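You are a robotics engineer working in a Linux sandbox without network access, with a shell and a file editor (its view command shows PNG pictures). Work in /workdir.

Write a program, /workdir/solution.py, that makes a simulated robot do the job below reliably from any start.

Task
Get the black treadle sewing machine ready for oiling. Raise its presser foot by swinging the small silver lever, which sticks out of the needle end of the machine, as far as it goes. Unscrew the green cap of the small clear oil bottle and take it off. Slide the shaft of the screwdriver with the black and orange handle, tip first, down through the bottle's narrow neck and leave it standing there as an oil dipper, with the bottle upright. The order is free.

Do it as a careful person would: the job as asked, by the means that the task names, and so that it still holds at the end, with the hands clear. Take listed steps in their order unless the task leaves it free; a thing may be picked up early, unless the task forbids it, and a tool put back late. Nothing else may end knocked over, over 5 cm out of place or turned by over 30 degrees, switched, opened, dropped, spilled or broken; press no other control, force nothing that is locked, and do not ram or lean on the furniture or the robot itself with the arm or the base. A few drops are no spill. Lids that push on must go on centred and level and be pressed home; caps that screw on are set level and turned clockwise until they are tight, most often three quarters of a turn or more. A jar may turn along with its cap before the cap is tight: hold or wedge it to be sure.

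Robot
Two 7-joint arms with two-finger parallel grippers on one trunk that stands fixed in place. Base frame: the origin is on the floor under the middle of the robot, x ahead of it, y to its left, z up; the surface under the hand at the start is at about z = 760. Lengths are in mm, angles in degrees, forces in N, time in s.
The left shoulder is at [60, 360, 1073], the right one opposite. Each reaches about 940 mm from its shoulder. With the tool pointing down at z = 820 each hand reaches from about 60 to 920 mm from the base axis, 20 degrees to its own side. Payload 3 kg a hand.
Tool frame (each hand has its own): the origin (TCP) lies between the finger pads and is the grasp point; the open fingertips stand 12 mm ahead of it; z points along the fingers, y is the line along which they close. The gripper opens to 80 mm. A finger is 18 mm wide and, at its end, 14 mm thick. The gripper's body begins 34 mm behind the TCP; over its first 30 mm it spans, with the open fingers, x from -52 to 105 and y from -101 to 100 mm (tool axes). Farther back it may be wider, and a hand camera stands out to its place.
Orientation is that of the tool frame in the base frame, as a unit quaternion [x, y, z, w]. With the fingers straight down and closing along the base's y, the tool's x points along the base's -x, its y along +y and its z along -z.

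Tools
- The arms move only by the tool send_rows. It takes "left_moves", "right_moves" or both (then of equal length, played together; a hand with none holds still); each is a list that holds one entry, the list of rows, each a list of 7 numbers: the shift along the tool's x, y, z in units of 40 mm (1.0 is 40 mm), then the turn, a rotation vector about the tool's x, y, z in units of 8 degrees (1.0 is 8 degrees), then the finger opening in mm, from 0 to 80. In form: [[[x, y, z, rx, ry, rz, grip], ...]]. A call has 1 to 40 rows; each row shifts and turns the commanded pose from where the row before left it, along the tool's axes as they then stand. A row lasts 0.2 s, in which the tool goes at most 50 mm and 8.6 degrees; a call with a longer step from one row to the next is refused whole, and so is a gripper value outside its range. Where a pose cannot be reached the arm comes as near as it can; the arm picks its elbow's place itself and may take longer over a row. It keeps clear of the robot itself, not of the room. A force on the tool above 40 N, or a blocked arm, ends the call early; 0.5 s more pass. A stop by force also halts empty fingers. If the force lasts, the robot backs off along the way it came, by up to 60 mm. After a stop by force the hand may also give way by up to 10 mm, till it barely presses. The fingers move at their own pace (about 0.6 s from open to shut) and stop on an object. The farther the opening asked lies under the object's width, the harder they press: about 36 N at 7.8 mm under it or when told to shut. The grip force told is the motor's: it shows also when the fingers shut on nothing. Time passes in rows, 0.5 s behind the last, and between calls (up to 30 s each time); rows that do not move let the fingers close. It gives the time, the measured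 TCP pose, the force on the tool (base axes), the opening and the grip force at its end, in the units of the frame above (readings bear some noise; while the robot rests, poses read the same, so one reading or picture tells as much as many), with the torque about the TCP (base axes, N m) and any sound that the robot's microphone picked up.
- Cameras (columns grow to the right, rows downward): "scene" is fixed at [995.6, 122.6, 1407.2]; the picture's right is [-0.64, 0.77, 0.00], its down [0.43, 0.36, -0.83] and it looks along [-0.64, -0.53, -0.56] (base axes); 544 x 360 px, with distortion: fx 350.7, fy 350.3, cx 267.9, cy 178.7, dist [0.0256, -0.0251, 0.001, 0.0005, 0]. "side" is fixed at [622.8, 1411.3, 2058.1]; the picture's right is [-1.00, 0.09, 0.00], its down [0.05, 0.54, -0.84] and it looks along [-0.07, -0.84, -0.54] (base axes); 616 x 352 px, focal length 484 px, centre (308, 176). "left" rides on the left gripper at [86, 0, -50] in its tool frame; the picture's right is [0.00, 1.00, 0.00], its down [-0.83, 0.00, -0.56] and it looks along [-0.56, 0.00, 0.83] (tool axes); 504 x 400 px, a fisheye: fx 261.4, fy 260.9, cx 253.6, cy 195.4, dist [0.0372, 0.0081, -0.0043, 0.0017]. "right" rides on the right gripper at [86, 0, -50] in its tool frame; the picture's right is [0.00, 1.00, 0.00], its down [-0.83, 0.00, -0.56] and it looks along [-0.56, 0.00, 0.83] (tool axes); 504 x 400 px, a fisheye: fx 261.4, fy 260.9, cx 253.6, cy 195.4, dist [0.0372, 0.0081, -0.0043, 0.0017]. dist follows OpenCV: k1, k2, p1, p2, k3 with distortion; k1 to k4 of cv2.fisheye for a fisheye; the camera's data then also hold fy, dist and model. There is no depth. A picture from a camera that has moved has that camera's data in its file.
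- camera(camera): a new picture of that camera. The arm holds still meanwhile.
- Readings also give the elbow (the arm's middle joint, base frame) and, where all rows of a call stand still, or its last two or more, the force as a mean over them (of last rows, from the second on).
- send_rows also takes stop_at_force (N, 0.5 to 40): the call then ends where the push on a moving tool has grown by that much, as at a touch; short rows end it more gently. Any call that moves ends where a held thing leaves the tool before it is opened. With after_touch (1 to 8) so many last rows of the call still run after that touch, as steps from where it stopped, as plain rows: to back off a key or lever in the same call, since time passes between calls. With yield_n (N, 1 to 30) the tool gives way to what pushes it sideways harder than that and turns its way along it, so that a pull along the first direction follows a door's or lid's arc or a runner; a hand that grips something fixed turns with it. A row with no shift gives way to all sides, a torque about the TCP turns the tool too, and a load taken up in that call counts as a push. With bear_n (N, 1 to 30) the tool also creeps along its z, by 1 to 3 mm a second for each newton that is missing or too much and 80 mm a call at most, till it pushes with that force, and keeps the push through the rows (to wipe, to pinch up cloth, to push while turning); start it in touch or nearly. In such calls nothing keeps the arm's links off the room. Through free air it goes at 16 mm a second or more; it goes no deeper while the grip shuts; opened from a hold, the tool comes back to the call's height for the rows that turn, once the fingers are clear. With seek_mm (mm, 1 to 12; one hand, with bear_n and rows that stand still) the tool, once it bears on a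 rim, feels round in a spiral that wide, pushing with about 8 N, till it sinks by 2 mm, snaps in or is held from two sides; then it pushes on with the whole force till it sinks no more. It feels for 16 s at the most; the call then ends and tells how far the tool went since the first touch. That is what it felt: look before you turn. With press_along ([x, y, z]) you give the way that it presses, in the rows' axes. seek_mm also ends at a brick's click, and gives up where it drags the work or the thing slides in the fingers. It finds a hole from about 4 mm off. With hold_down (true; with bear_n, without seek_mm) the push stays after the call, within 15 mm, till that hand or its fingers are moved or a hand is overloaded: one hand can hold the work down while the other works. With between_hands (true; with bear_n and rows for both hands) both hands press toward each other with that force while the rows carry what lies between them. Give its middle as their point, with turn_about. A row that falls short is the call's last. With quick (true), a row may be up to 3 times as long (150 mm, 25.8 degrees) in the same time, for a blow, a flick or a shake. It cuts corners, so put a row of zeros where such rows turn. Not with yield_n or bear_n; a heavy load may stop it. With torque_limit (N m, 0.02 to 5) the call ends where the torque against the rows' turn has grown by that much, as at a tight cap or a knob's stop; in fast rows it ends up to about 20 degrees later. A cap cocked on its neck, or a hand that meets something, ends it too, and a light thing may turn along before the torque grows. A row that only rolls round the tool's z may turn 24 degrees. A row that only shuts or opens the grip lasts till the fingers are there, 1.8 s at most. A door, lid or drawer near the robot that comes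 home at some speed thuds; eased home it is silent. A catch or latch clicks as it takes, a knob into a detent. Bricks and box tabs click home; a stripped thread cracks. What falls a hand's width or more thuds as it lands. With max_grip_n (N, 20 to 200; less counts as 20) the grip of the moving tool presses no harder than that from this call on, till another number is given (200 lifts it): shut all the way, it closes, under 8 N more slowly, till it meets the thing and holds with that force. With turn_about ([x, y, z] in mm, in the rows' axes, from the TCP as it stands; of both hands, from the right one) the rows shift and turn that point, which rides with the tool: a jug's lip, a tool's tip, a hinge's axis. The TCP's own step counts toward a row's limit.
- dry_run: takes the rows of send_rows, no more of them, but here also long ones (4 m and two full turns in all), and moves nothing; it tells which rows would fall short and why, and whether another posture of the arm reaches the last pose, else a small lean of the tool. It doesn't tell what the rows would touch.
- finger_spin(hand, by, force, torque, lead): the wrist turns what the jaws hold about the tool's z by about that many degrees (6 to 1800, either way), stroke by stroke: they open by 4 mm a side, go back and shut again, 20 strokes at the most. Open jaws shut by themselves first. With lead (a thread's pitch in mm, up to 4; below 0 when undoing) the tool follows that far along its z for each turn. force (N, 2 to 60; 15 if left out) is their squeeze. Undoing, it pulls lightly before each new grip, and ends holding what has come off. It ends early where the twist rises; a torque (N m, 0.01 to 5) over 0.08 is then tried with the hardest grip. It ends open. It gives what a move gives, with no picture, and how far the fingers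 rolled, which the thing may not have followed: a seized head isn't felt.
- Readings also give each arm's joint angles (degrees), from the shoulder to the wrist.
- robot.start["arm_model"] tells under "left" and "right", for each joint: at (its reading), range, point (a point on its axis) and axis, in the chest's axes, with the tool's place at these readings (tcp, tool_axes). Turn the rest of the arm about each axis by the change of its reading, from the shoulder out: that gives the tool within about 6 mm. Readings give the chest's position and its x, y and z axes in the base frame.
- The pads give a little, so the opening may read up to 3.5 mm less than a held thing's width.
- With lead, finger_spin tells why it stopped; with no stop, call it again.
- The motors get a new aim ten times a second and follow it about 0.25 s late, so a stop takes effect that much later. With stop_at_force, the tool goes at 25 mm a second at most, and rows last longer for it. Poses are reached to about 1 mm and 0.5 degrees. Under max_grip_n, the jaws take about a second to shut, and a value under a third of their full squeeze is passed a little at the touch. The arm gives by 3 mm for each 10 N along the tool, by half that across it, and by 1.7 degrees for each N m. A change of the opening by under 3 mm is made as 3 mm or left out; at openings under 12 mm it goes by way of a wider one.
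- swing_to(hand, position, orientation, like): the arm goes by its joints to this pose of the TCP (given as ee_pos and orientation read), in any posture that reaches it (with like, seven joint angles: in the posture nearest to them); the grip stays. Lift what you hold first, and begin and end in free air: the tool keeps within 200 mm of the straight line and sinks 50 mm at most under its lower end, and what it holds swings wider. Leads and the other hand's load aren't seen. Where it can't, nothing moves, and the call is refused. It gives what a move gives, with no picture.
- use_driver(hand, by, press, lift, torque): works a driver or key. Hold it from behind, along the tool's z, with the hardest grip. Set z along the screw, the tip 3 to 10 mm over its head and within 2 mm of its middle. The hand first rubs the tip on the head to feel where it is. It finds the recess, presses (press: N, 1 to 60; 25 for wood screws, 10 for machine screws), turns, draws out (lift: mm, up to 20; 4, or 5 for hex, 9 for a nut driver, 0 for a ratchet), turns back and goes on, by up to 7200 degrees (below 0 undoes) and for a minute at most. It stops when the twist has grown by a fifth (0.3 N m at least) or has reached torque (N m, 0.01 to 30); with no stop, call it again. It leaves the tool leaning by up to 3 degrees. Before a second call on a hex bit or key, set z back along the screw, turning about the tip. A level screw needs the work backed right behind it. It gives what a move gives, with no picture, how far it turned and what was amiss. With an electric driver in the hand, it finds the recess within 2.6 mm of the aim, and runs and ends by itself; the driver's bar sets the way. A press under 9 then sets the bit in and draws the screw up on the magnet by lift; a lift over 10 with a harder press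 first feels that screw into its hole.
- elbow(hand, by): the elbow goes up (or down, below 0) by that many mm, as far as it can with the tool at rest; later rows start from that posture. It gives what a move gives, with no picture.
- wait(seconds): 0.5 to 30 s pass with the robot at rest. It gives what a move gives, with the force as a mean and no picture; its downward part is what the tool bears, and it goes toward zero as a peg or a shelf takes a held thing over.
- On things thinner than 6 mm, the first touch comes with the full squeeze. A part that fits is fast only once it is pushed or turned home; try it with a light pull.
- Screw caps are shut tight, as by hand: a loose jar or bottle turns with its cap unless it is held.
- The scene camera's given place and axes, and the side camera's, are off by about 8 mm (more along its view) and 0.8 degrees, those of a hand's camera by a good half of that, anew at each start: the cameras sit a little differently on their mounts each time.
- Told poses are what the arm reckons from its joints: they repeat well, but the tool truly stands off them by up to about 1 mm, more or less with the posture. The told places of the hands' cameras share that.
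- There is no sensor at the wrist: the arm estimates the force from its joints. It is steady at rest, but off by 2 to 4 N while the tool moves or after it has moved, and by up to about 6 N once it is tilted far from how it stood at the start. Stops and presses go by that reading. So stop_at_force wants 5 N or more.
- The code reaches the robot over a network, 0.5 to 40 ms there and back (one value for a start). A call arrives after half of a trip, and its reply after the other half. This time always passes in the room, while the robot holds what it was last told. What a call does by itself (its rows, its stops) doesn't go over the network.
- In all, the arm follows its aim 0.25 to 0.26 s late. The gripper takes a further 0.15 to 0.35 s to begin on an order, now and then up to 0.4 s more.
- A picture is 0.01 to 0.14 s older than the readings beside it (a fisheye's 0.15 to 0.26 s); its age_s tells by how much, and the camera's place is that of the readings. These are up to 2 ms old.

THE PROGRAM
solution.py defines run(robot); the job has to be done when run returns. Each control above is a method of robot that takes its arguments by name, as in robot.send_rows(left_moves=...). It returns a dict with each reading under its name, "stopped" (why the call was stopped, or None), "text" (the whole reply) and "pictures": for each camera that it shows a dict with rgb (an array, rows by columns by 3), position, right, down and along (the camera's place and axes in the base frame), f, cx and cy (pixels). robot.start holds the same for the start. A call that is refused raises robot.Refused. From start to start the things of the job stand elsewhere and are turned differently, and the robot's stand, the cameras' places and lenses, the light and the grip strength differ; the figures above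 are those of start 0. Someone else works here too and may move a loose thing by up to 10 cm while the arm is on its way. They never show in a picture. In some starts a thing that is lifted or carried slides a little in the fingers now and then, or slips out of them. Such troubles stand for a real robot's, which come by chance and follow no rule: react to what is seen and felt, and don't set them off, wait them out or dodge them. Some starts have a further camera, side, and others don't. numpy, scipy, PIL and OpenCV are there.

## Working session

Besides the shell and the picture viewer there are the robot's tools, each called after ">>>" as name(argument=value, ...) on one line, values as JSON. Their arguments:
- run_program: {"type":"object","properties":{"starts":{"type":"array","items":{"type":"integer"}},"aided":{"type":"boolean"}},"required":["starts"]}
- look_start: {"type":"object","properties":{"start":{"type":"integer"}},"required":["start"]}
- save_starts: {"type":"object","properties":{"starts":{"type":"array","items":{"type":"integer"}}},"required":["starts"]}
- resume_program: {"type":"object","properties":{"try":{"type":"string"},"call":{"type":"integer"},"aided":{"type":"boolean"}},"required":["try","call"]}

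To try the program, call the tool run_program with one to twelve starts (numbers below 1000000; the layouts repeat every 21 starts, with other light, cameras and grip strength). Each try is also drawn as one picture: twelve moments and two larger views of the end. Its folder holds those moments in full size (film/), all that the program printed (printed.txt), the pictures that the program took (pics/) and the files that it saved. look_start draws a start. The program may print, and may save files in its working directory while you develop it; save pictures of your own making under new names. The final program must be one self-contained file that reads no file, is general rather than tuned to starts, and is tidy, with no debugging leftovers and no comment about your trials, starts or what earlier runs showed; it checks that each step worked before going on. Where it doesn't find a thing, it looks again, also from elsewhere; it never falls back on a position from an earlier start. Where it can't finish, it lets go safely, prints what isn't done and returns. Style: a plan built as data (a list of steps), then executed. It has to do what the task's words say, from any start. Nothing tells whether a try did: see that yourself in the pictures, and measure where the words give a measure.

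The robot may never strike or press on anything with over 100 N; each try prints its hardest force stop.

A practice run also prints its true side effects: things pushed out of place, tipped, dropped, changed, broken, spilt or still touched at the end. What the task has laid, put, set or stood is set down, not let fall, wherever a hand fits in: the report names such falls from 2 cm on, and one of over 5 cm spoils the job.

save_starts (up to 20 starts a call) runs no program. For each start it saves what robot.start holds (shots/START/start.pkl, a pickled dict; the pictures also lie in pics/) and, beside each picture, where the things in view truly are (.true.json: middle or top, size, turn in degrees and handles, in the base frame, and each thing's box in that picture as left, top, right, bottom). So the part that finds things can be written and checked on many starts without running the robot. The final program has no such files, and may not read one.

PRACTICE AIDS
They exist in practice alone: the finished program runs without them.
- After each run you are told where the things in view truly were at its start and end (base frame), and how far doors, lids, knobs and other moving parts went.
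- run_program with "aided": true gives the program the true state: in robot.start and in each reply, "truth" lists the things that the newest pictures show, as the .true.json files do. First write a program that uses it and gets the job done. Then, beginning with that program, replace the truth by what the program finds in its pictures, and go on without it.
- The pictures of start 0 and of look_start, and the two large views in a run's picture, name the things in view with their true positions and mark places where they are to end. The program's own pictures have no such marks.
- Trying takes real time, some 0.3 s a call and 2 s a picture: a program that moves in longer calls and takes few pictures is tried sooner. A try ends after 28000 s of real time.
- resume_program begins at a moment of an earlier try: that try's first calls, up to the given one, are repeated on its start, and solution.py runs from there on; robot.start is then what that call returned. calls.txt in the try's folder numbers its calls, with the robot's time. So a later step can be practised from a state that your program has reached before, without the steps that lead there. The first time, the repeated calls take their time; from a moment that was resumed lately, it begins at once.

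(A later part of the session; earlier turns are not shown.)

```bash
cd /workdir && wc -l src/*.py && cat dev/build.sh && cat dev/hook.py && cat dev/fk.sh
```

```text
   85 src/10_head.py
  130 src/20_arm.py
  178 src/30_plan.py
  115 src/40_camera.py
  257 src/50_find.py
  307 src/60_robot.py
  587 src/70_steps.py
   71 src/80_run.py
 1730 total
cd /workdir; cat src/*.py > solution.py
[ -n "$1" ] && sed "s/__TRUTH__/$1/" dev/hook.py >> solution.py
python3 -c "import ast;ast.parse(open('solution.py').read())"; wc -l solution.py


# ======== development hook ========
import pickle, time
np.set_printoptions(precision=1, suppress=True, linewidth=200)
USE_TRUTH = __TRUTH__
_print = print
_LOG = open('log.txt', 'w')
def log(*a):
    _print(*a, file=_LOG, flush=True)
def print(*a):
    log('!!', *a); _print(*a)
TRUTH, SHOTS, FINDS = {}, [], []
SHORT = {'hair oil bottle': 'B', 'hair oil cap': 'C', 'cross screwdriver': 'D', 'treadle machine foot lever': 'L'}
def _truth(reply):
    for t in reply.get('truth') or []:
        k = SHORT.get(t['name'], t['name'])
        if k == 'thread cop' or 'centre' not in t: continue
        old = TRUTH.get(k); TRUTH[k] = t
        if (old is None and len(k) == 1) or (old is not None and (norm(np.subtract(old['centre'], t['centre'])) > 1.5 or old.get('tilt') != t.get('tilt'))):
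            log('      truth', k, t['centre'], 'yaw', t.get('yaw'), 'tilt', t.get('tilt'), t.get('now', ''), t.get('handles', '') if k == 'D' else '')
_call = Arm.call
N = [0]; T0 = time.time(); HELD = {}
def call(self, control, **a):
    try:
        return _call(self, control, **a)
    finally:
        r = self.readings; N[0] += 1
        g = {k: v for k, v in a.items() if k in ('stop_at_force', 'by')}
        rows = a.get(self.name + '_moves')
        if self.holds == 'screwdriver': HELD['z'] = self.pose[1][:, 2]
        if control != 'wait':
            log(N[0], f"{r['clock']:.1f}", f"R{time.time() - T0:.0f}", self.name[0], control[:5], len(rows[0]) if rows else '', g.get('stop_at_force', ''), self.pose[0], 'w', self.width, 'F', np.array(r[self.name + '_wrist_force']),
                'dq %.0f' % np.abs(self.posture - a['like']).max() if 'like' in a else '', (r.get('stopped') or '')[:90] if control != 'camera' else '', ' '.join(l for l in r.get('text', '').split('\n') if 'heard' in l.lower()))
        _truth(r); r.pop('truth', None); r.pop('stopped', None)
Arm.call = call
_init = Picture.__init__
def init(self, data, pose, lens):
    _init(self, data, pose, lens); self.saved = dict(data=dict(data), pose=pose, lens=lens, truth=dict(TRUTH), call=N[0])
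Picture.__init__ = init
def true_driver():
    D = TRUTH['D']; c = np.array(D['centre'], float); h = np.array(D['handles'][0], float)
    if c[2] < 800: return Driver(at_height(c, DRIVER_LEVEL), unit(at_height(unit(c - h), 0) - UP * DRIVER_SLOPE))
    c = c + HELD.get('z', 0) * 3.9
    return Driver(c, unit(c - h))
def true_machine():
    L = TRUTH['L']; a = L['axis']; yaw = float(np.round(np.degrees(np.arctan2(a[0], -a[1]))))
    return Machine(at_height(np.array(L['pivot']) - turn(UP, yaw) @ [25, 153, 874], 0), yaw)
def wrap_finder(name, true, err):
    f = globals()[name]
    def g(pictures, *a, **k):
        t0 = time.time(); r = f(pictures, *a, **k)
        try: t = true()
        except KeyError: t = None
        FINDS.append(dict(name=name, pictures=[p.saved for p in (pictures if isinstance(pictures, list) else [pictures])], args=[tuple(x) if isinstance(x, tuple) else x for x in a], found=tuple(r) if isinstance(r, tuple) else r, truth=dict(TRUTH)))
        log('   >', name, len(FINDS) - 1, None if r is None else ('err', *err(r, t)) if t is not None else r)
        return t if USE_TRUTH and t is not None else r
    globals()[name] = g
wrap_finder('find_machine', true_machine, lambda r, t: (((in_base(r, [25, 153, 0]) - in_base(t, [25, 153, 0])) @ turn(UP, t.yaw))[:2], round(float(r.yaw - t.yaw), 1)))
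wrap_finder('find_cap', lambda: np.array(TRUTH['C']['centre']) - UP * 7, lambda r, t: (r - t,))
wrap_finder('find_oil', lambda: at_height(TRUTH['B']['centre'], TABLE), lambda r, t: (r - t,))
wrap_finder('find_neck', lambda: at_height(TRUTH['B']['centre'], NECK_LEVEL), lambda r, t: (r - t,))
for _n in ('find_lying_driver', 'find_raised_driver'):
    wrap_finder(_n, true_driver, lambda r, t: (r.collar - t.collar, 'tip', r.collar + r.direction * 102 - t.collar - t.direction * 102))
_travel = Job.travel
def travel(job, choices, purpose):
    log('   travel', purpose, len(choices), 'best', int(max([c.merit for c in choices], default=0)))
    return _travel(job, choices, purpose)
Job.travel = travel
def _named(step):
    def action(job):
        log('==', step.name); step.action(job)
    return step._replace(action=action)
PLAN = [_named(step) for step in PLAN]
_run = run
def run(robot):
    _truth(robot.start)
    try: _run(robot)
    finally: pickle.dump(FINDS, open('finds.pkl', 'wb'))
export OMP_NUM_THREADS=1 OPENBLAS_NUM_THREADS=1; cd /workdir
printf '%s\n' "$@" | xargs -P2 -I{} sh -c 'python3 dev/fake.py {} > /tmp/fk{} 2>&1'
for n in "$@"; do grep -v 'ready for oiling' /tmp/fk$n | uniq -c | sed 's/^ *1 //' | tail -8; done
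```

```bash
cd /workdir && cat src/70_steps.py
```

```text
# ---------------------------------------------------------------------------------------------
# The steps: the machine
# ---------------------------------------------------------------------------------------------

LEVER_PIVOT = np.array([25.0, 160.0, 874.0])    # in the machine's frame, level with the push
LEVER_PADDLE = np.array([-63.0, 0.0, 19.0])     # from there to the top of the paddle, when it is up
LEVER_SWING = 50.0
FINGER_END = np.array([9.0, 7.0])               # half the sides of a fingertip


def rest_posture(job, arm):
    """A posture at the arm's own side, well away from the work."""
    work = in_base(job.machine, (-150, 150, 900))
    ways = [[(np.array([x, y * np.sign(arm.shoulder[1]), z]), aim(azimuth, 90))] for x, y, z, azimuth
            in product((100, 220, 340), (380, 520, 660), (1120, 1220), (135, 180, 225))]
    costs = [-min(norm(way[0][0] - work), 560) / 4 for way in ways]
    choices = job.choices(arm, ways, costs, gap=40)
    return choices[0].postures[0] if choices else arm.posture


def survey(job):
    """Calibrates the hand cameras and finds the machine; the hands turn to look again."""
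    shots = {arm: [] for arm in job.arms}
    for angle in (0, 35, -70, 35):
        for arm in job.arms:
            if angle:
                arm.glide([(arm.target[0], arm.target[1] @ turn(UP, angle))])
            shots[arm].append(arm.shot())
            arm.lens = find_lens([Picture(*shot, LENS) for shot in shots[arm]], arm.width)
        if any(arm.lens is None for arm in job.arms):
            continue
        pictures = [Picture(*shot, arm.lens) for arm in job.arms for shot in shots[arm]]
        job.machine = find_machine(pictures)
        if job.machine is not None:
            for arm in job.arms:
                arm.rest, arm.resting = rest_posture(job, arm), False
            job.bottle = locate_bottle(job, pictures)
            job.driver = find_lying_driver(pictures, job.machine)
            return
    raise Setback("the sewing machine is not to be seen")


def lever_pose(machine, rotation, finger, angle):
    """The pose at which the leading corner of an open finger touches the paddle at this angle."""
    swing = turn(UP, machine.yaw) @ turn(-Y, angle)
    corner = np.append(FINGER_END * np.tanh(-5 * swing[:, 2] @ rotation[:, :2]), FINGERTIP)
    corner[1] += finger * (OPEN / 2 + FINGER_END[1])
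    return in_base(machine, LEVER_PIVOT) + swing @ LEVER_PADDLE - rotation @ corner, rotation


def lever_way(machine, rotation, finger):
    push = [lever_pose(machine, rotation, finger, angle)
            for angle in (-12, 5, 24, 42, LEVER_SWING, LEVER_SWING + 11)]
    return [(push[0][0] - rotation[:, 2] * 35, rotation), *push]


def lever_choices(job):
    ways = [lever_way(job.machine, aim(job.machine.yaw + azimuth, pitch, roll), finger)
            for azimuth, pitch, roll, finger
            in product(range(-90, 11, 10), range(10, 51, 10), range(0, 360, 15), (1, -1))]
    return [choice for arm in job.arms
            for choice in job.choices(arm, ways, gap=2, opening=OPEN, touch=["lever"])]


def swing_lever(job):
    """Pushes the lever down along its arc until its stop is felt."""
    bed_end = in_base(job.machine, [(-80, 165, 770), (-80, 60, 770), (20, 175, 770)])
    directions = []
    for _ in range(3):
        picture = job.look(bed_end, (250, 320, 420), (40, 55), directions)
        directions.append(picture.axes[:, 2])
        machine = find_machine([picture], job.machine)
        if machine is not None:
            job.machine = machine
            break
    else:
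        raise Setback("the machine's bed is not to be seen from near")
    choices = lever_choices(job)
    if not choices:
        make_room(job, lever_choices)
    choice = job.travel(choices or lever_choices(job), "the lever")
    arm, (above, *push) = choice.arm, choice.way[1:]
    arm.jaws(OPEN)
    job.check_way(arm, [above, *push], touch=["lever"])
    arm.way_in = OPEN, choice.way
    arm.glide([above], mm=12)
    stopped = arm.move(push[:3], mm=5) or arm.move(push[3:], mm=1.5, stop_at_force=12)
    job.lever_down = bool(stopped) and norm(arm.pose[0] - push[3][0]) < 11
    arm.back_out()
    if not job.lever_down:
        raise Setback("the lever's stop was not felt where it should be")


# ---------------------------------------------------------------------------------------------
# The steps: the bottle and its cap
# ---------------------------------------------------------------------------------------------

HOLD_LEVEL, CAP_GRIP_LEVEL = 820.0, 911.0
GENTLE_GRIP = 30
THREAD_TURN, STROKES = 360.0, (120.0, 90.0, 60.0)
CAP_OPENING = 50.0
CAP_BALLS = np.array([[0, 0, 3, 18.0]])
BOTTLE = ["bottle", "neck"]
IN_PLACE = 35.0         # how far from its place the bottle may be left


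def on_free_table(job, places, radius, without=()):
    """Which of the places on the table have this much room around them."""
    solids = [solid._replace(low=TABLE) for solid in job.solids()
              if solid.name not in ["table", "wall", "laundry", "dipper", *without]]
    room = solid_gaps(solids, places[None] + UP * 3, np.full(len(places), radius))[0].min(1)
    local = ((places - job.machine.origin) @ turn(UP, job.machine.yaw))[:, :2]
    low, high = np.transpose(TABLE_TOP)
    return (room > 0) & (local > low + radius).all(1) & (local < high - radius).all(1)


def locate_bottle(job, pictures):
    """The foot of the bottle: by the cap while that is on, else by the oil; or None."""
    if not job.uncapped:
        cap = find_cap(pictures, job.machine)
        return None if cap is None else at_height(cap, TABLE)
    places = table_lattice(job.machine, 6, TABLE)
    places = places[norm(places - job.bottle) < 130]
    return find_oil(pictures, places[on_free_table(job, places, 15, BOTTLE)])


def find_bottle(job, pictures=()):
    near = None if job.bottle is None else job.bottle + UP * 90
    job.bottle = job.seek("bottle", lambda pictures: locate_bottle(job, pictures), pictures, near)


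def bottle_in_doubt(job, picture):
    """Whether the picture fails to show the bottle in its place; a place is doubted only once."""
    foot = find_oil([picture], job.bottle[None])
    return ((foot is None or norm(foot - job.bottle) > 10)
            and (job.doubted is None or norm(job.doubted - job.bottle) > 6))


def check_bottle(job, picture):
    if bottle_in_doubt(job, picture):
        job.doubted, job.neck_sure = job.bottle, False
        find_bottle(job, [picture])
        raise Setback("the bottle did not seem to be where it was")


def hold_way(foot, rotation):
    grip = at_height(foot, HOLD_LEVEL + 25 * rotation[2, 2] + 2)
    back = -unit(at_height(rotation[:, 2], 0))
    return [(grip + back * away + UP * up, rotation) for away, up in ((105, 60), (62, 10), (0, 0))]


def hold_choices(job):
    ways = [hold_way(job.bottle, aim(job.machine.yaw + azimuth, pitch))
            for azimuth, pitch in product(range(-110, 111, 10), (3, 8))]
    return [choice for arm in job.arms
            for choice in job.choices(arm, ways, opening=OPEN, without=BOTTLE)]


def spin_way(foot, azimuth, stroke):
    """Down to the cap, round by a stroke, and up."""
    grip, first, last = at_height(foot, CAP_GRIP_LEVEL), aim(azimuth, 90), aim(azimuth + stroke, 90)
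    return [(grip + UP * 80, first), (grip, first), (grip, last), (grip + UP * 40, last)]


def spin_choices(job, arm, holder_posture):
    spins = list(product(range(0, 360, 15), STROKES))
    ways = [spin_way(job.bottle, job.machine.yaw + azimuth, stroke) for azimuth, stroke in spins]
    costs = [(STROKES[0] - stroke) / 10 for _, stroke in spins]
    return job.choices(arm, ways, costs, opening=CAP_OPENING, without=BOTTLE, other=holder_posture)


def partnered_holds(job):
    """The ways to hold the bottle that leave the other hand a way to turn the cap."""
    holds = []
    for hold in hold_choices(job):
        for spin in spin_choices(job, hold.arm.partner, hold.postures[-1])[:1]:
            merits = hold.merit, spin.merit
            holds.append(hold._replace(merit=min(merits) + sum(merits) / 4))
    return holds


def grasp_bottle(job, choices):
    """Takes the bottle by its body, after a last look at it; returns the arm."""
    choice = job.travel(choices, "the bottle")
    arm, (standoff, rotation), expected = choice.arm, choice.way[0], job.bottle
    arm.jaws(OPEN)
    find_bottle(job, [arm.picture()])
    if norm(job.bottle - expected) > 15 or norm(arm.pose[0] - standoff) > 5:
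        raise Setback("the bottle is not where it was")
    way = hold_way(job.bottle, rotation)
    job.check_way(arm, way, without=BOTTLE)
    arm.way_in = OPEN, way
    arm.glide(way[:2])
    check_bottle(job, arm.picture())
    if not arm.move(way[2:], mm=5, stop_at_force=9):
        arm.jaws(0, GENTLE_GRIP)
        if abs(arm.width - 2 * BOTTLE_RADIUS) < 5:
            arm.holds, job.doubted = "bottle", None
            return arm
    raise Setback("the bottle did not come between the fingers")


def carry_way(foot, goal, rotation):
    """From the grip on the bottle just above the table to the goal, and away from there."""
    start, end = hold_way(foot, rotation), hold_way(goal, rotation)
    return [start[2], (start[2][0] + UP * 12, rotation), (end[2][0] + UP * 12, rotation), *end[::-1]]


def carrying_holds(job, holds, goal):
    """Those ways to hold the bottle from which it can be carried to the goal."""
    kept = []
    for hold in holds:
        p, r = hold.way[-1]
        load = np.array([[*(at_height(job.bottle, z) - p) @ r, 27] for z in (790, 830, 885)])
        carries = job.choices(hold.arm, [carry_way(job.bottle, goal, r)], start=hold.postures[-1],
                              opening=OPEN, load=load, without=BOTTLE, touch=["table"])
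        kept += [hold._replace(merit=min(hold.merit, carry.merit)) for carry in carries]
    return kept


def carry_bottle(job, holds, goal):
    """Sets the bottle down at the goal, or as far on the way there as the hand gets with it."""
    arm = grasp_bottle(job, holds)
    rotation = arm.target[1]
    _, *over, down = carry_way(job.bottle, goal, rotation)[:4]
    if job.bottle_home is None:
        job.bottle_home = job.bottle
    try:
        arm.move(over, mm=10)
        arm.move([(at_height(arm.target[0], down[0][2]), rotation)], mm=3)
    finally:
        job.bottle = at_height(arm.pose[0], TABLE)
        arm.way_in = OPEN, hold_way(job.bottle, rotation)
        arm.back_out()
        if norm(job.bottle - job.bottle_home) < IN_PLACE:
            job.bottle_home = None
    if norm(job.bottle - goal) > 10:
        raise Setback("the bottle did not get to its goal")


def make_room(job, choices_of):
    """Stands the bottle at the nearest place where there are good choices for the work at hand."""
    places = table_lattice(job.machine, 35, TABLE)
    places = places[on_free_table(job, places, 40, BOTTLE) & (norm(places - job.bottle) > 25)]
    holds = hold_choices(job)
    for place in places[np.argsort(norm(places - job.bottle))][:40]:
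        carrying = carrying_holds(job, holds, place)
        if carrying and any(c.merit > 40 for c in choices_of(job.supposing(bottle=place))):
            return carry_bottle(job, carrying, place)
    raise Setback("there is no better place for the bottle")


def hold_bottle(job):
    """Holds the bottle so that the other hand can get at the cap."""
    holds = partnered_holds(job)
    if not holds:
        make_room(job, partnered_holds)
    grasp_bottle(job, holds or partnered_holds(job))


def unscrew_cap(job):
    """Turns the cap stroke by stroke, and lifts it once it has come off its thread."""
    holder = job.holder_of("bottle")
    choice = job.travel(spin_choices(job, holder.partner, holder.posture), "the cap")
    arm, stroke = choice.arm, norm(twist(choice.way[1][1], choice.way[2][1]))
    arm.jaws(CAP_OPENING)
    foot = locate_bottle(job, [arm.picture()])
    if foot is None or norm(foot - job.bottle) > 12:
        job.uncapped = True
        raise Setback("the cap is not to be seen on the bottle")
    job.bottle = foot
    above, grip, *_ = way = [(at_height(job.bottle, p[2]), r) for p, r in choice.way]
    job.check_way(arm, way, without=BOTTLE)
    arm.way_in = CAP_OPENING, [above, grip]
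    arm.glide([above, (grip[0] + UP * 22, grip[1])])
    if arm.move([grip], mm=4, stop_at_force=9):
        raise Setback("the fingers met something beside the cap")
    for turned in np.arange(stroke, 3 * THREAD_TURN, stroke):
        if arm.roll(-stroke, 0, GENTLE_GRIP) or abs(arm.width - 2 * CAP_RADIUS) > 6:
            raise Setback("the cap is not between the fingers")
        if turned > THREAD_TURN - 1 and lift_cap(arm):
            job.uncapped, arm.holds, arm.load, arm.way_in = True, "cap", CAP_BALLS, None
            arm.glide(way[3:])
            return
        arm.roll(stroke, CAP_OPENING, GENTLE_GRIP)
    raise Setback("the cap did not come off")


def lift_cap(arm):
    """Pulls lightly; a cap that does not come along is let go again."""
    seat = arm.target
    if not arm.move([arm.shifted(UP * 14)], mm=2, stop_at_force=9) and arm.width > EMPTY_WIDTH:
        return True
    arm.jaws(CAP_OPENING)
    arm.glide([seat])
    return False


def lay_cap_down(job):
    """Lays the cap on the table, away from the bottle, its place and the screwdriver."""
    arm = job.holder_of("cap")
    home = job.bottle if job.bottle_home is None else job.bottle_home
    needed = [Solid("", (home + job.bottle) / 2, np.array([norm(home - job.bottle) / 2, 0]),
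                    BOTTLE_RADIUS, TABLE, 800, bearing(home - job.bottle))]
    needed += [solid for solid in job.solids() if solid.name == "driver"]
    places = table_lattice(job.machine, 30, TABLE)
    places = places[on_free_table(job, places, 45)]
    room = solid_gaps(needed, places[None] + UP * 3, np.zeros(len(places)))[0].min(1)
    ways, costs = [], []
    for k, angle in product(np.flatnonzero(room > 45), range(-150, 181, 30)):
        ways.append([(places[k] + UP * up, turn(UP, angle) @ arm.target[1]) for up in (90, 22, 12)])
        costs.append(norm(places[k] - job.bottle) / 12 + abs(angle) / 12 - min(room[k], 110) / 3)
    space = dict(opening=CAP_OPENING, touch=["table"])
    way = job.travel(job.onward(arm, arm.posture, ways, costs, **space)
                     or job.choices(arm, ways, costs, **space), "a place for the cap").way
    arm.glide(way[1:2])
    arm.move([arm.shifted(-UP * 14)], mm=1.5, stop_at_force=7)
    job.cap, arm.way_in = at_height(way[2][0], TABLE), (CAP_OPENING, way[::2])
    arm.back_out()


def find_fallen_cap(job):
    """Finds a cap that has slipped out of the hand: back on the neck, or on the table."""
    picture = job.look(job.bottle + UP * 90)
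    cap = find_cap([picture], job.machine)
    if cap is not None and norm(at_height(cap, TABLE) - job.bottle) < 10:
        job.uncapped = False
    else:
        job.cap = job.seek("cap", lambda seen: find_cap(seen, job.machine, TABLE), [picture])


def release_bottle(job):
    arm = job.holder_of("bottle")
    if not arm.partner.holds:
        with suppress(Setback):
            job.send_to_rest(arm.partner)
    arm.back_out()


def return_bottle(job):
    places = job.bottle_home + lattice((12, 12, 0), (2, 2, 0))
    holds = hold_choices(job)
    for place in places[np.argsort(norm(places - job.bottle_home))][:21]:
        carrying = carrying_holds(job, holds, place)
        if carrying:
            return carry_bottle(job, carrying, place)
    raise Setback("the bottle cannot be carried back")


def look_into_neck(job):
    """Sees from above that the neck is open, and just where it is."""
    for _ in range(3):
        picture = job.look(at_height(job.bottle, NECK_LEVEL), (140, 180, 240), (89, 84))
        neck = find_neck(picture, job.bottle)
        if neck is not None:
            job.bottle, job.neck_sure = at_height(neck, TABLE), True
            return
        find_bottle(job, [picture])
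    raise Setback("the open neck is not to be seen")


# ---------------------------------------------------------------------------------------------
# The steps: the screwdriver
# ---------------------------------------------------------------------------------------------

DRIVER_OPENING = 56.0
TIP_CLEARANCE = 20.0            # of the tip over the neck, while it is lined up
# Grips: where along the screwdriver, the fingers' lean toward the tip, the camera's side.
HANDLE_GRIPS = list(product((-62, -50, -38), range(-30, 31, 10), (1, -1)))
COLLAR_GRIPS = list(product((-14,), range(-40, 31, 10), (1, -1)))
AT_DRIVER = dict(opening=DRIVER_OPENING, touch=["table", "bed"], without=["driver", "dipper"])


def find_driver(job, pictures=()):
    """Finds the screwdriver: standing in the open bottle, or lying on the table."""
    def find(pictures):
        standing = let_go and find_dipper(pictures, job.bottle)
        return standing or find_lying_driver(pictures, job.machine)

    let_go = job.driver is None and job.driver_home is not None
    near = None if job.driver is None else job.driver.collar
    if let_go:
        near, job.neck_sure = (at_height(job.bottle, NECK_LEVEL) + job.driver_home.collar) / 2, False
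    found = job.seek("screwdriver", find, pictures, near)
    job.dipped = found.collar[2] > TABLE + 100
    job.driver = None if job.dipped else found


def driver_balls(grip):
    return np.array([[*grip.collar + grip.direction * along, radius] for along, radius in
                     ((-86, 17), (-60, 17), (-35, 16), (-12, 15), (15, 7), (35, 8), (55, 9),
                      (75, 10), (95, 11))])


def pick_way(driver, along, lean, side):
    """From above onto the handle, and up again."""
    flat = unit(at_height(driver.direction, 0))
    r = axes(flat * np.sin(np.radians(lean)) - UP * np.cos(np.radians(lean)), flat * side)
    grip = driver.collar + driver.direction * along + UP * 2
    return [(grip - r[:, 2] * back + UP * up, r) for back, up in ((110, 0), (35, 0), (0, 0), (25, 25))]


def pick_choices(job, grips):
    ways = [pick_way(job.driver, *grip) for grip in grips]
    costs = [abs(along + 56) / 3 + abs(lean - 5) / 3 for along, lean, _ in grips]
    return [pick for arm in job.arms for pick in job.choices(arm, ways, costs, **AT_DRIVER)[:10]]


def dip_way(foot, grip, azimuth):
    """Tip over the neck, collar on the neck, and away from the handle."""
    r = axes(-UP, heading(azimuth)) @ axes(grip.direction, UP).T
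    seated = at_height(foot, NECK_LEVEL) - r @ grip.collar
    return [(seated + shift, r) for shift in (UP * (SHAFT + TIP_CLEARANCE), 0, -heading(azimuth) * 70)]


def dip_choices(job, arm, grip, start):
    """Ways into the bottle; if there are any, those that lead straight on from a posture."""
    space = dict(opening=OPEN, load=driver_balls(grip), touch=BOTTLE, without=["driver", "dipper"])
    ways = [dip_way(job.bottle, grip, job.machine.yaw + azimuth) for azimuth in range(-135, 136, 15)]
    return job.onward(arm, start, ways, **space) or job.choices(arm, ways, **space)


def dipping_picks(job):
    """The ways to take the screwdriver with which it can be brought into the bottle."""
    picks = []
    for pick in pick_choices(job, HANDLE_GRIPS):
        for dip in dip_choices(job, pick.arm, grip_of(job.driver, pick.way[2]), pick.postures[-1])[:1]:
            picks.append(pick._replace(merit=min(pick.merit, dip.merit) + 20 * bool(dip.lead)))
    return picks


def take_driver(job, choices, grips):
    """Lifts the screwdriver off the table, after a last look at it; returns the arm."""
    choice = job.travel(choices, "the screwdriver")
    arm, expected = choice.arm, job.driver
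    arm.jaws(OPEN)
    find_driver(job, [arm.picture()])
    if (norm(job.driver.collar - expected.collar) > 20 or norm(arm.pose[0] - choice.way[0][0]) > 5
            or job.driver.direction @ expected.direction < 0.98):
        raise Setback("the screwdriver is not where it was")
    way = pick_way(job.driver, *grips[choice.index])
    job.check_way(arm, way, **AT_DRIVER)
    arm.opening, arm.way_in = DRIVER_OPENING, (DRIVER_OPENING, way[:3])
    arm.glide(way[:2])
    arm.move(way[2:3], mm=5, stop_at_force=9)
    arm.jaws(0)
    if abs(arm.width - 29) > 7 or norm(arm.pose[0] - way[2][0]) > 8:
        raise Setback("the screwdriver did not come between the fingers")
    collar, direction = grip_of(job.driver, arm.pose)
    job.grip = Driver(collar * [1, 0, 1], unit(direction * [1, 0, 1]))     # the fingers centre it
    job.grip_picture = arm.picture()
    if not shows_grip(job.grip_picture, job.grip):
        raise Setback("the handle is not gripped where it should be")
    job.driver_home, job.driver = job.driver, None
    arm.holds, arm.load, arm.way_in = "screwdriver", driver_balls(job.grip), None
    arm.glide(way[3:], mm=10)
    return arm


def lay_way(grip, place):
    """The way that lays a held screwdriver at a place, and leaves it."""
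    r = axes(place.direction, -UP) @ axes(grip.direction, UP).T
    down = place.collar - r @ grip.collar
    return [(down + shift, r) for shift in (UP * 40, UP * 10, 0, -r[:, 2] * 70)]


def lay_choices(job, arm, grip, start, places):
    space = dict(load=driver_balls(grip), **AT_DRIVER)
    ways, costs = [lay_way(grip, place) for place in places], np.arange(len(places))
    return job.onward(arm, start, ways, costs, **space) or job.choices(arm, ways, costs, **space)


def driver_places(job, driver):
    """Free places for the screwdriver on the table, those nearest to the given one first."""
    places = []
    for x, y, angle in sorted(lattice((35, 35, 30), (5, 5, 2)), key=lambda k: norm(k * [1, 1, 1.5])):
        place = Driver(driver.collar + [x, y, 0], turn(UP, angle) @ driver.direction)
        under = (place.collar + np.outer((-85, -50, 0, 45, 90), place.direction)) * [1, 1, 0]
        if on_free_table(job, under + UP * TABLE, 24, ["driver"]).all():
            places.append(place)
    return places


def lay_driver(job, places=None):
    """Lays the screwdriver on the table: at one of the places, or else near where it lay."""
    arm = job.holder_of("screwdriver")
    places = places or driver_places(job, job.driver_home)[:40]
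    choice = job.travel(lay_choices(job, arm, job.grip, arm.posture, places),
                        "a place for the screwdriver")
    _, over, down, away = choice.way
    arm.glide([over], mm=12)
    arm.move([(down[0] - UP * 3, down[1])], mm=1.5, stop_at_force=7)
    job.driver, arm.way_in = places[choice.index], (DRIVER_OPENING, [away, down])
    arm.back_out()


def shift_driver(job):
    """Lays the screwdriver at the nearest place from which it can be taken into the bottle."""
    grips = HANDLE_GRIPS + COLLAR_GRIPS
    picks = pick_choices(job, grips)
    for place in driver_places(job, job.driver)[:60]:
        able = [pick for pick in picks if any(lay.lead for lay in lay_choices(
            job, pick.arm, grip_of(job.driver, pick.way[2]), pick.postures[-1], [place]))]
        if able and any(pick.merit > 40 for pick in dipping_picks(job.supposing(driver=place))):
            take_driver(job, able, grips)
            return lay_driver(job, [place])
    raise Setback("there is no better place for the screwdriver")


def pick_driver(job):
    """Takes the screwdriver with an arm and a grip that can bring it into the bottle."""
    picks = dipping_picks(job)
    if not picks:
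        shift_driver(job)
    take_driver(job, picks or dipping_picks(job), HANDLE_GRIPS)


def watching_views(job, dip):
    """Views for the other hand of the screwdriver over the bottle, across the fingers' way."""
    sights = [at_height(job.bottle, z) for z in (800, NECK_LEVEL + 30, NECK_LEVEL + 135)]
    return job.views(dip.arm.partner, sights, (260, 330, 420, 520), (5, 20, 35, 50),
                     [dip.way[0][1][:, 2], UP], dip.postures[::2])


def bring_over_neck(job, arm):
    """Takes the tip over the neck, and the other hand to where it sees that, if it can."""
    dips = dip_choices(job, arm, job.grip, arm.posture)[:8]
    views = {dip.index: watching_views(job, dip) for dip in dips}
    seen = {index: max([view.merit for view in views[index]], default=-200) for index in views}
    dip = job.travel([dip._replace(merit=dip.merit + seen[dip.index] / 2) for dip in dips],
                     "the bottle's neck")
    watching = any(job.swing_to(arm.partner, view.postures[0]) for view in views[dip.index][:4])
    return bearing(dip.way[1][0] - dip.way[2][0]), [arm.partner] * watching


def review_grip(job, arm, views, anyway):
    """If the screwdriver has slid in the fingers, or anyway, measures anew how it is held."""
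    picture = arm.picture()
    slid = slide_between(job.grip_picture, picture, job.grip) > 9
    if slid or anyway:
        guess = held_driver(job.grip, arm.pose)
        seen = find_held_driver(views[0], guess, arm.pose[1][:, 1]) if views else None
        if seen is not None:
            job.grip, job.grip_picture = grip_of(seen, arm.pose), picture
            arm.load = driver_balls(job.grip)
        elif slid:
            job.neck_sure = False
            raise Setback("the screwdriver has slid in the fingers")


def slide_in(arm, above, seated):
    """Lowers the shaft by feel; tells whether the handle came to rest on the neck."""
    arm.glide([(above[0] - UP * (TIP_CLEARANCE - 8), above[1])], mm=6, degrees=2)
    stopped = (arm.move([arm.shifted(-UP * 16)], mm=2, stop_at_force=7)
               or arm.move([(seated[0] + UP * 10, seated[1])], mm=5, stop_at_force=8)
               or arm.move([arm.shifted(-UP * 22)], mm=1.5, stop_at_force=7))
    return bool(stopped) and arm.pose[0][2] < seated[0][2] + 14


def dip_driver(job):
    """Slides the shaft into the neck and lets go; where it meets the rim, it tries beside that."""
    arm = job.holder_of("screwdriver")
    azimuth, watchers = bring_over_neck(job, arm)
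    for attempt, offset in enumerate((0, 0, 5, -5)):
        views = [watcher.picture() for watcher in watchers]
        for view in views:
            check_bottle(job, view)
        review_grip(job, arm, views, anyway=attempt == 1)
        above, seated, away = dip_way(job.bottle + heading(azimuth) * offset, job.grip, azimuth)
        job.check_way(arm, [above, seated, away], touch=BOTTLE)
        arm.glide([above], mm=10, degrees=3)
        if slide_in(arm, above, seated) and not any(bottle_in_doubt(job, watcher.picture())
                                                    for watcher in watchers):
            arm.way_in = OPEN, [away, arm.target]
            arm.back_out()
            return find_driver(job, [looker.picture() for looker in [arm, *watchers]])
        arm.move([above], mm=10)
    job.neck_sure = False
    raise Setback("the screwdriver did not go into the neck")


def clear_hands(job):
    for arm in sorted(job.arms, key=lambda arm: -norm(arm.posture - arm.rest)):
        if not arm.holds:
            job.send_to_rest(arm)
```

```bash
cd /workdir && cat src/60_robot.py src/80_run.py
```

```text
# ---------------------------------------------------------------------------------------------
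# Driving the robot
# ---------------------------------------------------------------------------------------------

EMPTY_WIDTH = 15.0      # everything that the hands take is wider than this
FULL_GRIP = 200


class Arm(Kinematics):
    """One arm of the robot: what it reads, what it was last told and what it holds."""

    def __init__(self, name, robot, readings):
        super().__init__(name, robot.start)
        self.robot, self.readings = robot, readings
        self.partner = None
        self.lens = None
        self.target, self.opening = self.pose, OPEN
        self.rest, self.resting = self.posture, True
        self.holds, self.load = None, NO_LOAD
        self.way_in = None              # opening and poses by which it went in between things

    @property
    def pose(self):
        return (np.array(self.readings[self.name + "_ee_pos"], float),
                Rotation.from_quat(self.readings[self.name + "_orientation"]).as_matrix())

    @property
    def posture(self):
        return np.array(self.readings[self.name + "_joint angles"], float)

    @property
    def width(self):
        return self.readings[self.name + "_width"]

    def body(self, postures):
        """Centres and radii of the balls of the arm, its hand and its load, in some postures."""
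        centres, p, r = self.balls(np.atleast_2d(postures))
        hand = np.vstack([HAND_BALLS, finger_balls(self.width), self.load])
        return (np.concatenate([centres, carried(hand, p, r)], 1).reshape(-1, 3),
                np.tile(np.concatenate([ARM_BALLS[:, 4], hand[:, 3]]), len(p)))

    def call(self, control, **arguments):
        """Uses a control and tells what stopped it, if anything did."""
        try:
            reply = getattr(self.robot, control)(**arguments)
        except self.robot.Refused as refusal:
            raise Setback(f"{control} was refused: {refusal}") from refusal
        self.readings.update(reply)
        stopped = reply.get("stopped")
        if stopped:
            self.target = self.pose
        self.check_load(stopped and "left the tool" in stopped)
        self.partner.check_load()
        return stopped

    def check_load(self, gone=False):
        if self.holds and (gone or self.width < EMPTY_WIDTH):
            thing, self.holds, self.load = self.holds, None, NO_LOAD
            if self.way_in is None and self.target[0][2] < TABLE + 100:
                self.way_in = self.opening, [self.shifted(UP * 50), self.target]
            raise Setback(f"the {thing} slipped out of the {self.name} hand")

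    def send(self, rows, end, **guards):
        """Sends rows that lead to the pose `end`."""
        self.target = end
        return self.call("send_rows", **{self.name + "_moves": [rows]}, **guards)

    def move(self, way, mm=25.0, degrees=7.0, **guards):
        """Goes straight from pose to pose in rows this long; tells what stopped it, if anything."""
        p, r = (part[0] for part in subdivide([[self.target, *way]], mm, degrees))
        rows = np.column_stack([np.einsum("nji,nj->ni", r[:-1], np.diff(p, axis=0)) / 40,
                                twist(r[:-1], r[1:]) / 8, np.full(len(p) - 1, self.opening)])
        for first in range(0, len(rows), 40):
            last = min(first + 40, len(rows))
            stopped = self.send(rows[first:last].tolist(), (p[last], r[last]), **guards)
            if stopped:
                return stopped
        return None

    def glide(self, way, **pace):
        """A move through free air, which has to arrive."""
        for _ in range(2):
            stopped = self.move(way, **pace)
            if stopped:
                raise Setback(f"the {self.name} arm was stopped: {stopped}")
            p, r = self.pose
            if norm(p - way[-1][0]) < 3 and norm(twist(r, way[-1][1])) < 1.5:
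                return
            way = way[-1:]
        raise Setback(f"the {self.name} arm fell short of its aim")

    def shifted(self, shift):
        return self.target[0] + shift, self.target[1]

    def jaws(self, opening, force=FULL_GRIP):
        """Sets the opening; whatever was held is let go."""
        self.holds, self.load = None, NO_LOAD
        if opening != self.opening:
            self.opening = opening
            self.send([[0.0] * 6 + [float(opening)]] * 2, self.target, max_grip_n=force)

    def roll(self, angle, opening, force):
        """Sets the opening and then turns about the tool's z."""
        self.opening, count = opening, int(np.ceil(abs(angle) / 20))
        steps = [0.0] + [angle / count / 8] * count
        return self.send([[0.0] * 5 + [step, float(opening)] for step in steps],
                         (self.target[0], self.target[1] @ turn(UP, angle)), max_grip_n=force)

    def back_out(self):
        """Opens the fingers and takes the hand back along the way by which it went in."""
        if self.way_in is not None:
            opening, poses = self.way_in
            self.jaws(opening)
            self.way_in = None
            nearest = np.argmin([norm(pose[0] - self.pose[0]) for pose in poses])
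            self.move(poses[:max(nearest, 1)][::-1], mm=14)

    def swing(self, posture):
        (p,), (r,) = self.tool(posture[None])
        stopped = self.call("swing_to", hand=self.name, position=p.tolist(), like=posture.tolist(),
                            orientation=Rotation.from_matrix(r).as_quat().tolist())
        if stopped:
            raise Setback(f"the {self.name} arm was stopped: {stopped}")
        self.target = p, r

    def shot(self):
        """The data of a new picture, once the arm has stood for longer than a picture's age."""
        self.call("wait", seconds=0.5)
        self.call("camera", camera=self.name)
        return self.readings["pictures"][self.name], self.pose

    def picture(self):
        return Picture(*self.shot(), self.lens)


# A way that an arm can go: its poses, the postures along it, its merit, which of the offered ways
# it is, and the poses that lead straight to its start (if none, the arm swings there).
Choice = namedtuple("Choice", "arm way postures merit index lead", defaults=[None])


class Job:
    """The two arms, and what is known of the work place and of the work."""

    def __init__(self, robot):
        readings = dict(robot.start)
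        self.arms = left, right = [Arm(name, robot, readings) for name in ("left", "right")]
        left.partner, right.partner = right, left
        self.rng = np.random.default_rng(0)
        self.machine = None
        self.bottle = None              # the middle of its foot
        self.bottle_home = None         # where it belongs, while it stands elsewhere
        self.neck_sure = False          # the open neck was seen there, and nothing has cast doubt
        self.doubted = None             # the last place of the bottle on which doubt was cast
        self.cap = None                 # where it lies on the table
        self.driver = None              # where it lies on the table
        self.driver_home = None         # where it lay last
        self.grip = None                # the screwdriver in the frame of the tool that holds it
        self.grip_picture = None        # that grip, as the holding hand saw it
        self.lever_down = self.uncapped = self.dipped = False

    def holder_of(self, thing):
        return next((arm for arm in self.arms if arm.holds == thing), None)

    def supposing(self, **places):
        """The job as it would be with things in other places."""
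        job = copy(self)
        vars(job).update(places)
        return job

    def solids(self):
        solids = [solid._replace(centre=in_base(self.machine, solid.centre), yaw=self.machine.yaw)
                  for solid in KEEP_OUT] + ROBOT_STAND
        if self.bottle is not None:
            solids += [column("bottle", self.bottle, BOTTLE_RADIUS + 1, TABLE, 870),
                       column("neck", self.bottle, CAP_RADIUS + 1, 870, 916)]
        if self.cap is not None:
            solids.append(column("cap", self.cap, CAP_RADIUS + 3, TABLE, TABLE + 15))
        if self.driver is not None:
            collar, direction = self.driver
            solids += [Solid("driver", collar + direction * along, np.array([half, 0]), radius,
                             TABLE, high, bearing(direction))
                       for along, half, radius, high in ((-51, 35, 18, 793), (51, 51, 4, 778))]
        elif self.driver_home is not None and not self.holder_of("screwdriver"):
            solids.append(column("dipper", self.bottle, 28, NECK_LEVEL, NECK_LEVEL + 110))
        return solids

    def space(self, arm, opening=None, load=None, touch=(), without=(), other=None):
        """An idle other arm counts as being at rest, since it goes there before this one moves."""
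        partner = arm.partner
        if other is None:
            other = partner.posture if partner.holds or partner.resting else partner.rest
        return Space(arm, [solid for solid in self.solids() if solid.name not in without],
                     partner.body(other), arm.width if opening is None else opening,
                     arm.load if load is None else load, touch)

    def choices(self, arm, ways, costs=None, start=None, gap=NEAR_GAP, **space):
        """The best posture for each of the ways that the arm can follow, the best way first."""
        best = {}
        for index, postures, merit in self.space(arm, **space).options(
                ways, arm.posture, costs, start, gap):
            best.setdefault(index, Choice(arm, ways[index], postures, merit, index))
        return list(best.values())

    def onward(self, arm, start, ways, costs=None, **space):
        """Choices that the tool can get to from a posture in straight lines: up, over and down."""
        (p,), (r,) = arm.tool(start[None])
        leads = [[(at_height(p, first[2]) if first[2] > p[2] else at_height(first, p[2]), rotation),
                  (first, rotation)] for (first, rotation), *_ in ways]
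        joined = [[(p, r), *lead, *way[1:]] for lead, way in zip(leads, ways)]
        return [choice._replace(way=ways[choice.index], lead=leads[choice.index], postures=(
            choice.postures[nearest_posture(choice, ways[choice.index][0]):]))
            for choice in self.choices(arm, joined, costs, start, **space)]

    def swing_to(self, arm, posture, **space):
        """Takes the arm to a posture by a free route; tells whether there was one."""
        arm.back_out()
        route = self.space(arm, **space).route(arm.posture, posture, self.rng)
        if route is None:
            return False
        arm.resting = False
        for first, last in zip(route, route[1:]):
            for step in np.linspace(first, last, int(np.abs(last - first).max() / 50) + 2)[1:]:
                arm.swing(step)
        return True

    def send_to_rest(self, arm):
        """Takes the arm to its rest; if the other one is idle and in the way, that goes first."""
        partner = arm.partner
        if not arm.resting and not self.swing_to(arm, arm.rest, other=partner.posture):
            if (partner.holds or partner.resting
                    or not self.swing_to(partner, partner.rest, other=arm.posture)):
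                raise Setback(f"the {arm.name} arm has no free way to its rest")
            partner.resting = True
            self.send_to_rest(arm)
        arm.resting = True

    def travel(self, choices, purpose):
        """Takes an arm to the start of the best choice that can be got to, and returns that one."""
        for choice in sorted(choices, key=lambda choice: -choice.merit)[:6]:
            if not choice.arm.partner.holds:
                self.send_to_rest(choice.arm.partner)
            if choice.lead:
                choice.arm.glide(choice.lead)
            if choice.lead or self.swing_to(choice.arm, choice.postures[0]):
                return choice
        raise Setback(f"no arm has a free way to {purpose}")

    def check_way(self, arm, way, **space):
        """Makes sure that the arm can go this way from the posture that it truly has."""
        free = self.space(arm, other=arm.partner.posture, **space)
        if not free.options([[arm.target, *way]], start=arm.posture, gap=-4, leeway=4):
            raise Setback(f"the {arm.name} arm's way is not free")

    def views(self, arm, sights, distances, dips, unlike=(), other=None):
        """Choices of poses from which the arm's camera has a clear view of the sights.

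        The nearer ones are better, and those that look along none of the directions `unlike`.
        """
        sights = np.reshape(sights, (-1, 3))
        middle = sights.mean(0)
        blinds = [solid for solid in self.solids()
                  if solid_gaps([solid], sights[None], np.full(len(sights), 12.0)).min() > 0]
        space = self.space(arm, other=None if other is None else other[0])
        ways, costs = [], []
        for azimuth, dip, distance in product(range(-140, 141, 20), dips, distances):
            along = aim(self.machine.yaw + azimuth, dip)[:, 2]
            eye = middle - along * distance
            lines = np.linspace(sights + unit(eye - sights) * 30, eye, 14).reshape(1, -1, 3)
            width = np.full(lines.shape[1], 3.0)
            if min(solid_gaps(blinds, lines, width).min(), space.other_gap(lines, width)[0]) < 0:
                continue
            likeness = max([abs(along @ direction) for direction in unlike], default=0)
            for roll in range(0, 360, 60):
                r = aim(self.machine.yaw + azimuth, dip, roll) @ LENS[1].T
                ways.append([(eye - r @ LENS[0], r)])
                costs.append(50 * (distance / distances[0] - 1) + 90 * likeness ** 4)
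        return self.choices(arm, ways, costs, gap=FREE_GAP, other=other) if ways else []

    def look(self, sights, distances=(280, 350, 450), dips=(45, 65), unlike=()):
        """A picture of the sights by a free hand."""
        choices = [choice._replace(merit=choice.merit - 10 * arm.resting)
                   for arm in self.arms if not arm.holds
                   for choice in self.views(arm, sights, distances, dips, unlike)]
        return self.travel(choices, "a good view").arm.picture()

    def seek(self, name, find, pictures=(), near=None):
        """What `find` finds in the pictures at hand, or else in new ones from changing sides."""
        found, directions = find(pictures) if pictures else None, []
        spots = list(in_base(self.machine, [(-170, y, 800) for y in (260, 40, 400, 150)]))
        for spot in spots if near is None else [near, near, *spots]:
            if found is not None:
                break
            with suppress(Setback):
                picture = self.look(spot, unlike=directions[-2:])
                found = find([picture])
                directions.append(picture.axes[:, 2])
        if found is None:
            raise Setback(f"the {name} is not to be seen")
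        return found


def nearest_posture(choice, pose):
    """Which of the postures along a choice is the one at this pose."""
    p, r = choice.arm.tool(choice.postures)
    return int(np.argmin(norm(p - pose[0]) + norm(twist(r, pose[1]))))


# ---------------------------------------------------------------------------------------------
# The plan and its execution
# ---------------------------------------------------------------------------------------------

# The first step that is due is taken: it is ready and not done, and there are tries left for it and
# for the step that it prepares.
Step = namedtuple("Step", "name action tries done ready prepares", defaults=[None])

PLAN = [
    Step("find the sewing machine", survey, 2,
         done=lambda job: job.machine is not None,
         ready=lambda job: True),
    Step("find the bottle", find_bottle, 2,
         done=lambda job: job.bottle is not None,
         ready=lambda job: job.machine is not None),
    Step("find the screwdriver", find_driver, 6,
         done=lambda job: job.driver or job.holder_of("screwdriver") or job.dipped,
         ready=lambda job: job.machine is not None),
    Step("raise the presser foot", swing_lever, 4,
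         done=lambda job: job.lever_down,
         ready=lambda job: job.machine is not None),
    Step("hold the bottle", hold_bottle, 8,
         done=lambda job: job.holder_of("bottle") or job.uncapped,
         ready=lambda job: job.bottle is not None, prepares="unscrew the cap"),
    Step("unscrew the cap", unscrew_cap, 5,
         done=lambda job: job.uncapped,
         ready=lambda job: job.holder_of("bottle")),
    Step("lay the cap down", lay_cap_down, 4,
         done=lambda job: not job.holder_of("cap"),
         ready=lambda job: True),
    Step("see where the cap is", find_fallen_cap, 2,
         done=lambda job: job.cap is not None or not job.uncapped,
         ready=lambda job: not job.holder_of("cap")),
    Step("let go of the bottle", release_bottle, 8,
         done=lambda job: not job.holder_of("bottle"),
         ready=lambda job: True),
    Step("leave the bottle in its place", return_bottle, 6,
         done=lambda job: job.bottle_home is None,
         ready=lambda job: not any(arm.holds for arm in job.arms)),
    Step("look into the neck", look_into_neck, 8,
         done=lambda job: job.neck_sure or job.dipped,
         ready=lambda job: job.uncapped and not any(arm.holds for arm in job.arms)),
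    Step("pick up the screwdriver", pick_driver, 10,
         done=lambda job: job.holder_of("screwdriver") or job.dipped,
         ready=lambda job: job.neck_sure and job.driver,
         prepares="stand the screwdriver in the bottle"),
    Step("stand the screwdriver in the bottle", dip_driver, 10,
         done=lambda job: job.dipped,
         ready=lambda job: job.neck_sure and job.holder_of("screwdriver")),
    Step("put the screwdriver down again", lay_driver, 10,
         done=lambda job: not job.holder_of("screwdriver"),
         ready=lambda job: True),
    Step("clear the hands", clear_hands, 4,
         done=lambda job: all(arm.resting for arm in job.arms),
         ready=lambda job: True),
]


def run(robot):
    job = Job(robot)
    tries = {step.name: step.tries for step in PLAN}
    while due := [step for step in PLAN if step.ready(job) and not step.done(job)
                  and tries[step.name] and tries[step.prepares or step.name]]:
        step = due[0]
        tries[step.name] -= 1
        try:
            step.action(job)
        except Setback as setback:
            print(f"{step.name}: {setback}")
    undone = [step.name for step in PLAN if not step.done(job)]
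    print("Not done: " + "; ".join(undone) if undone else "The machine is ready for oiling.")
```

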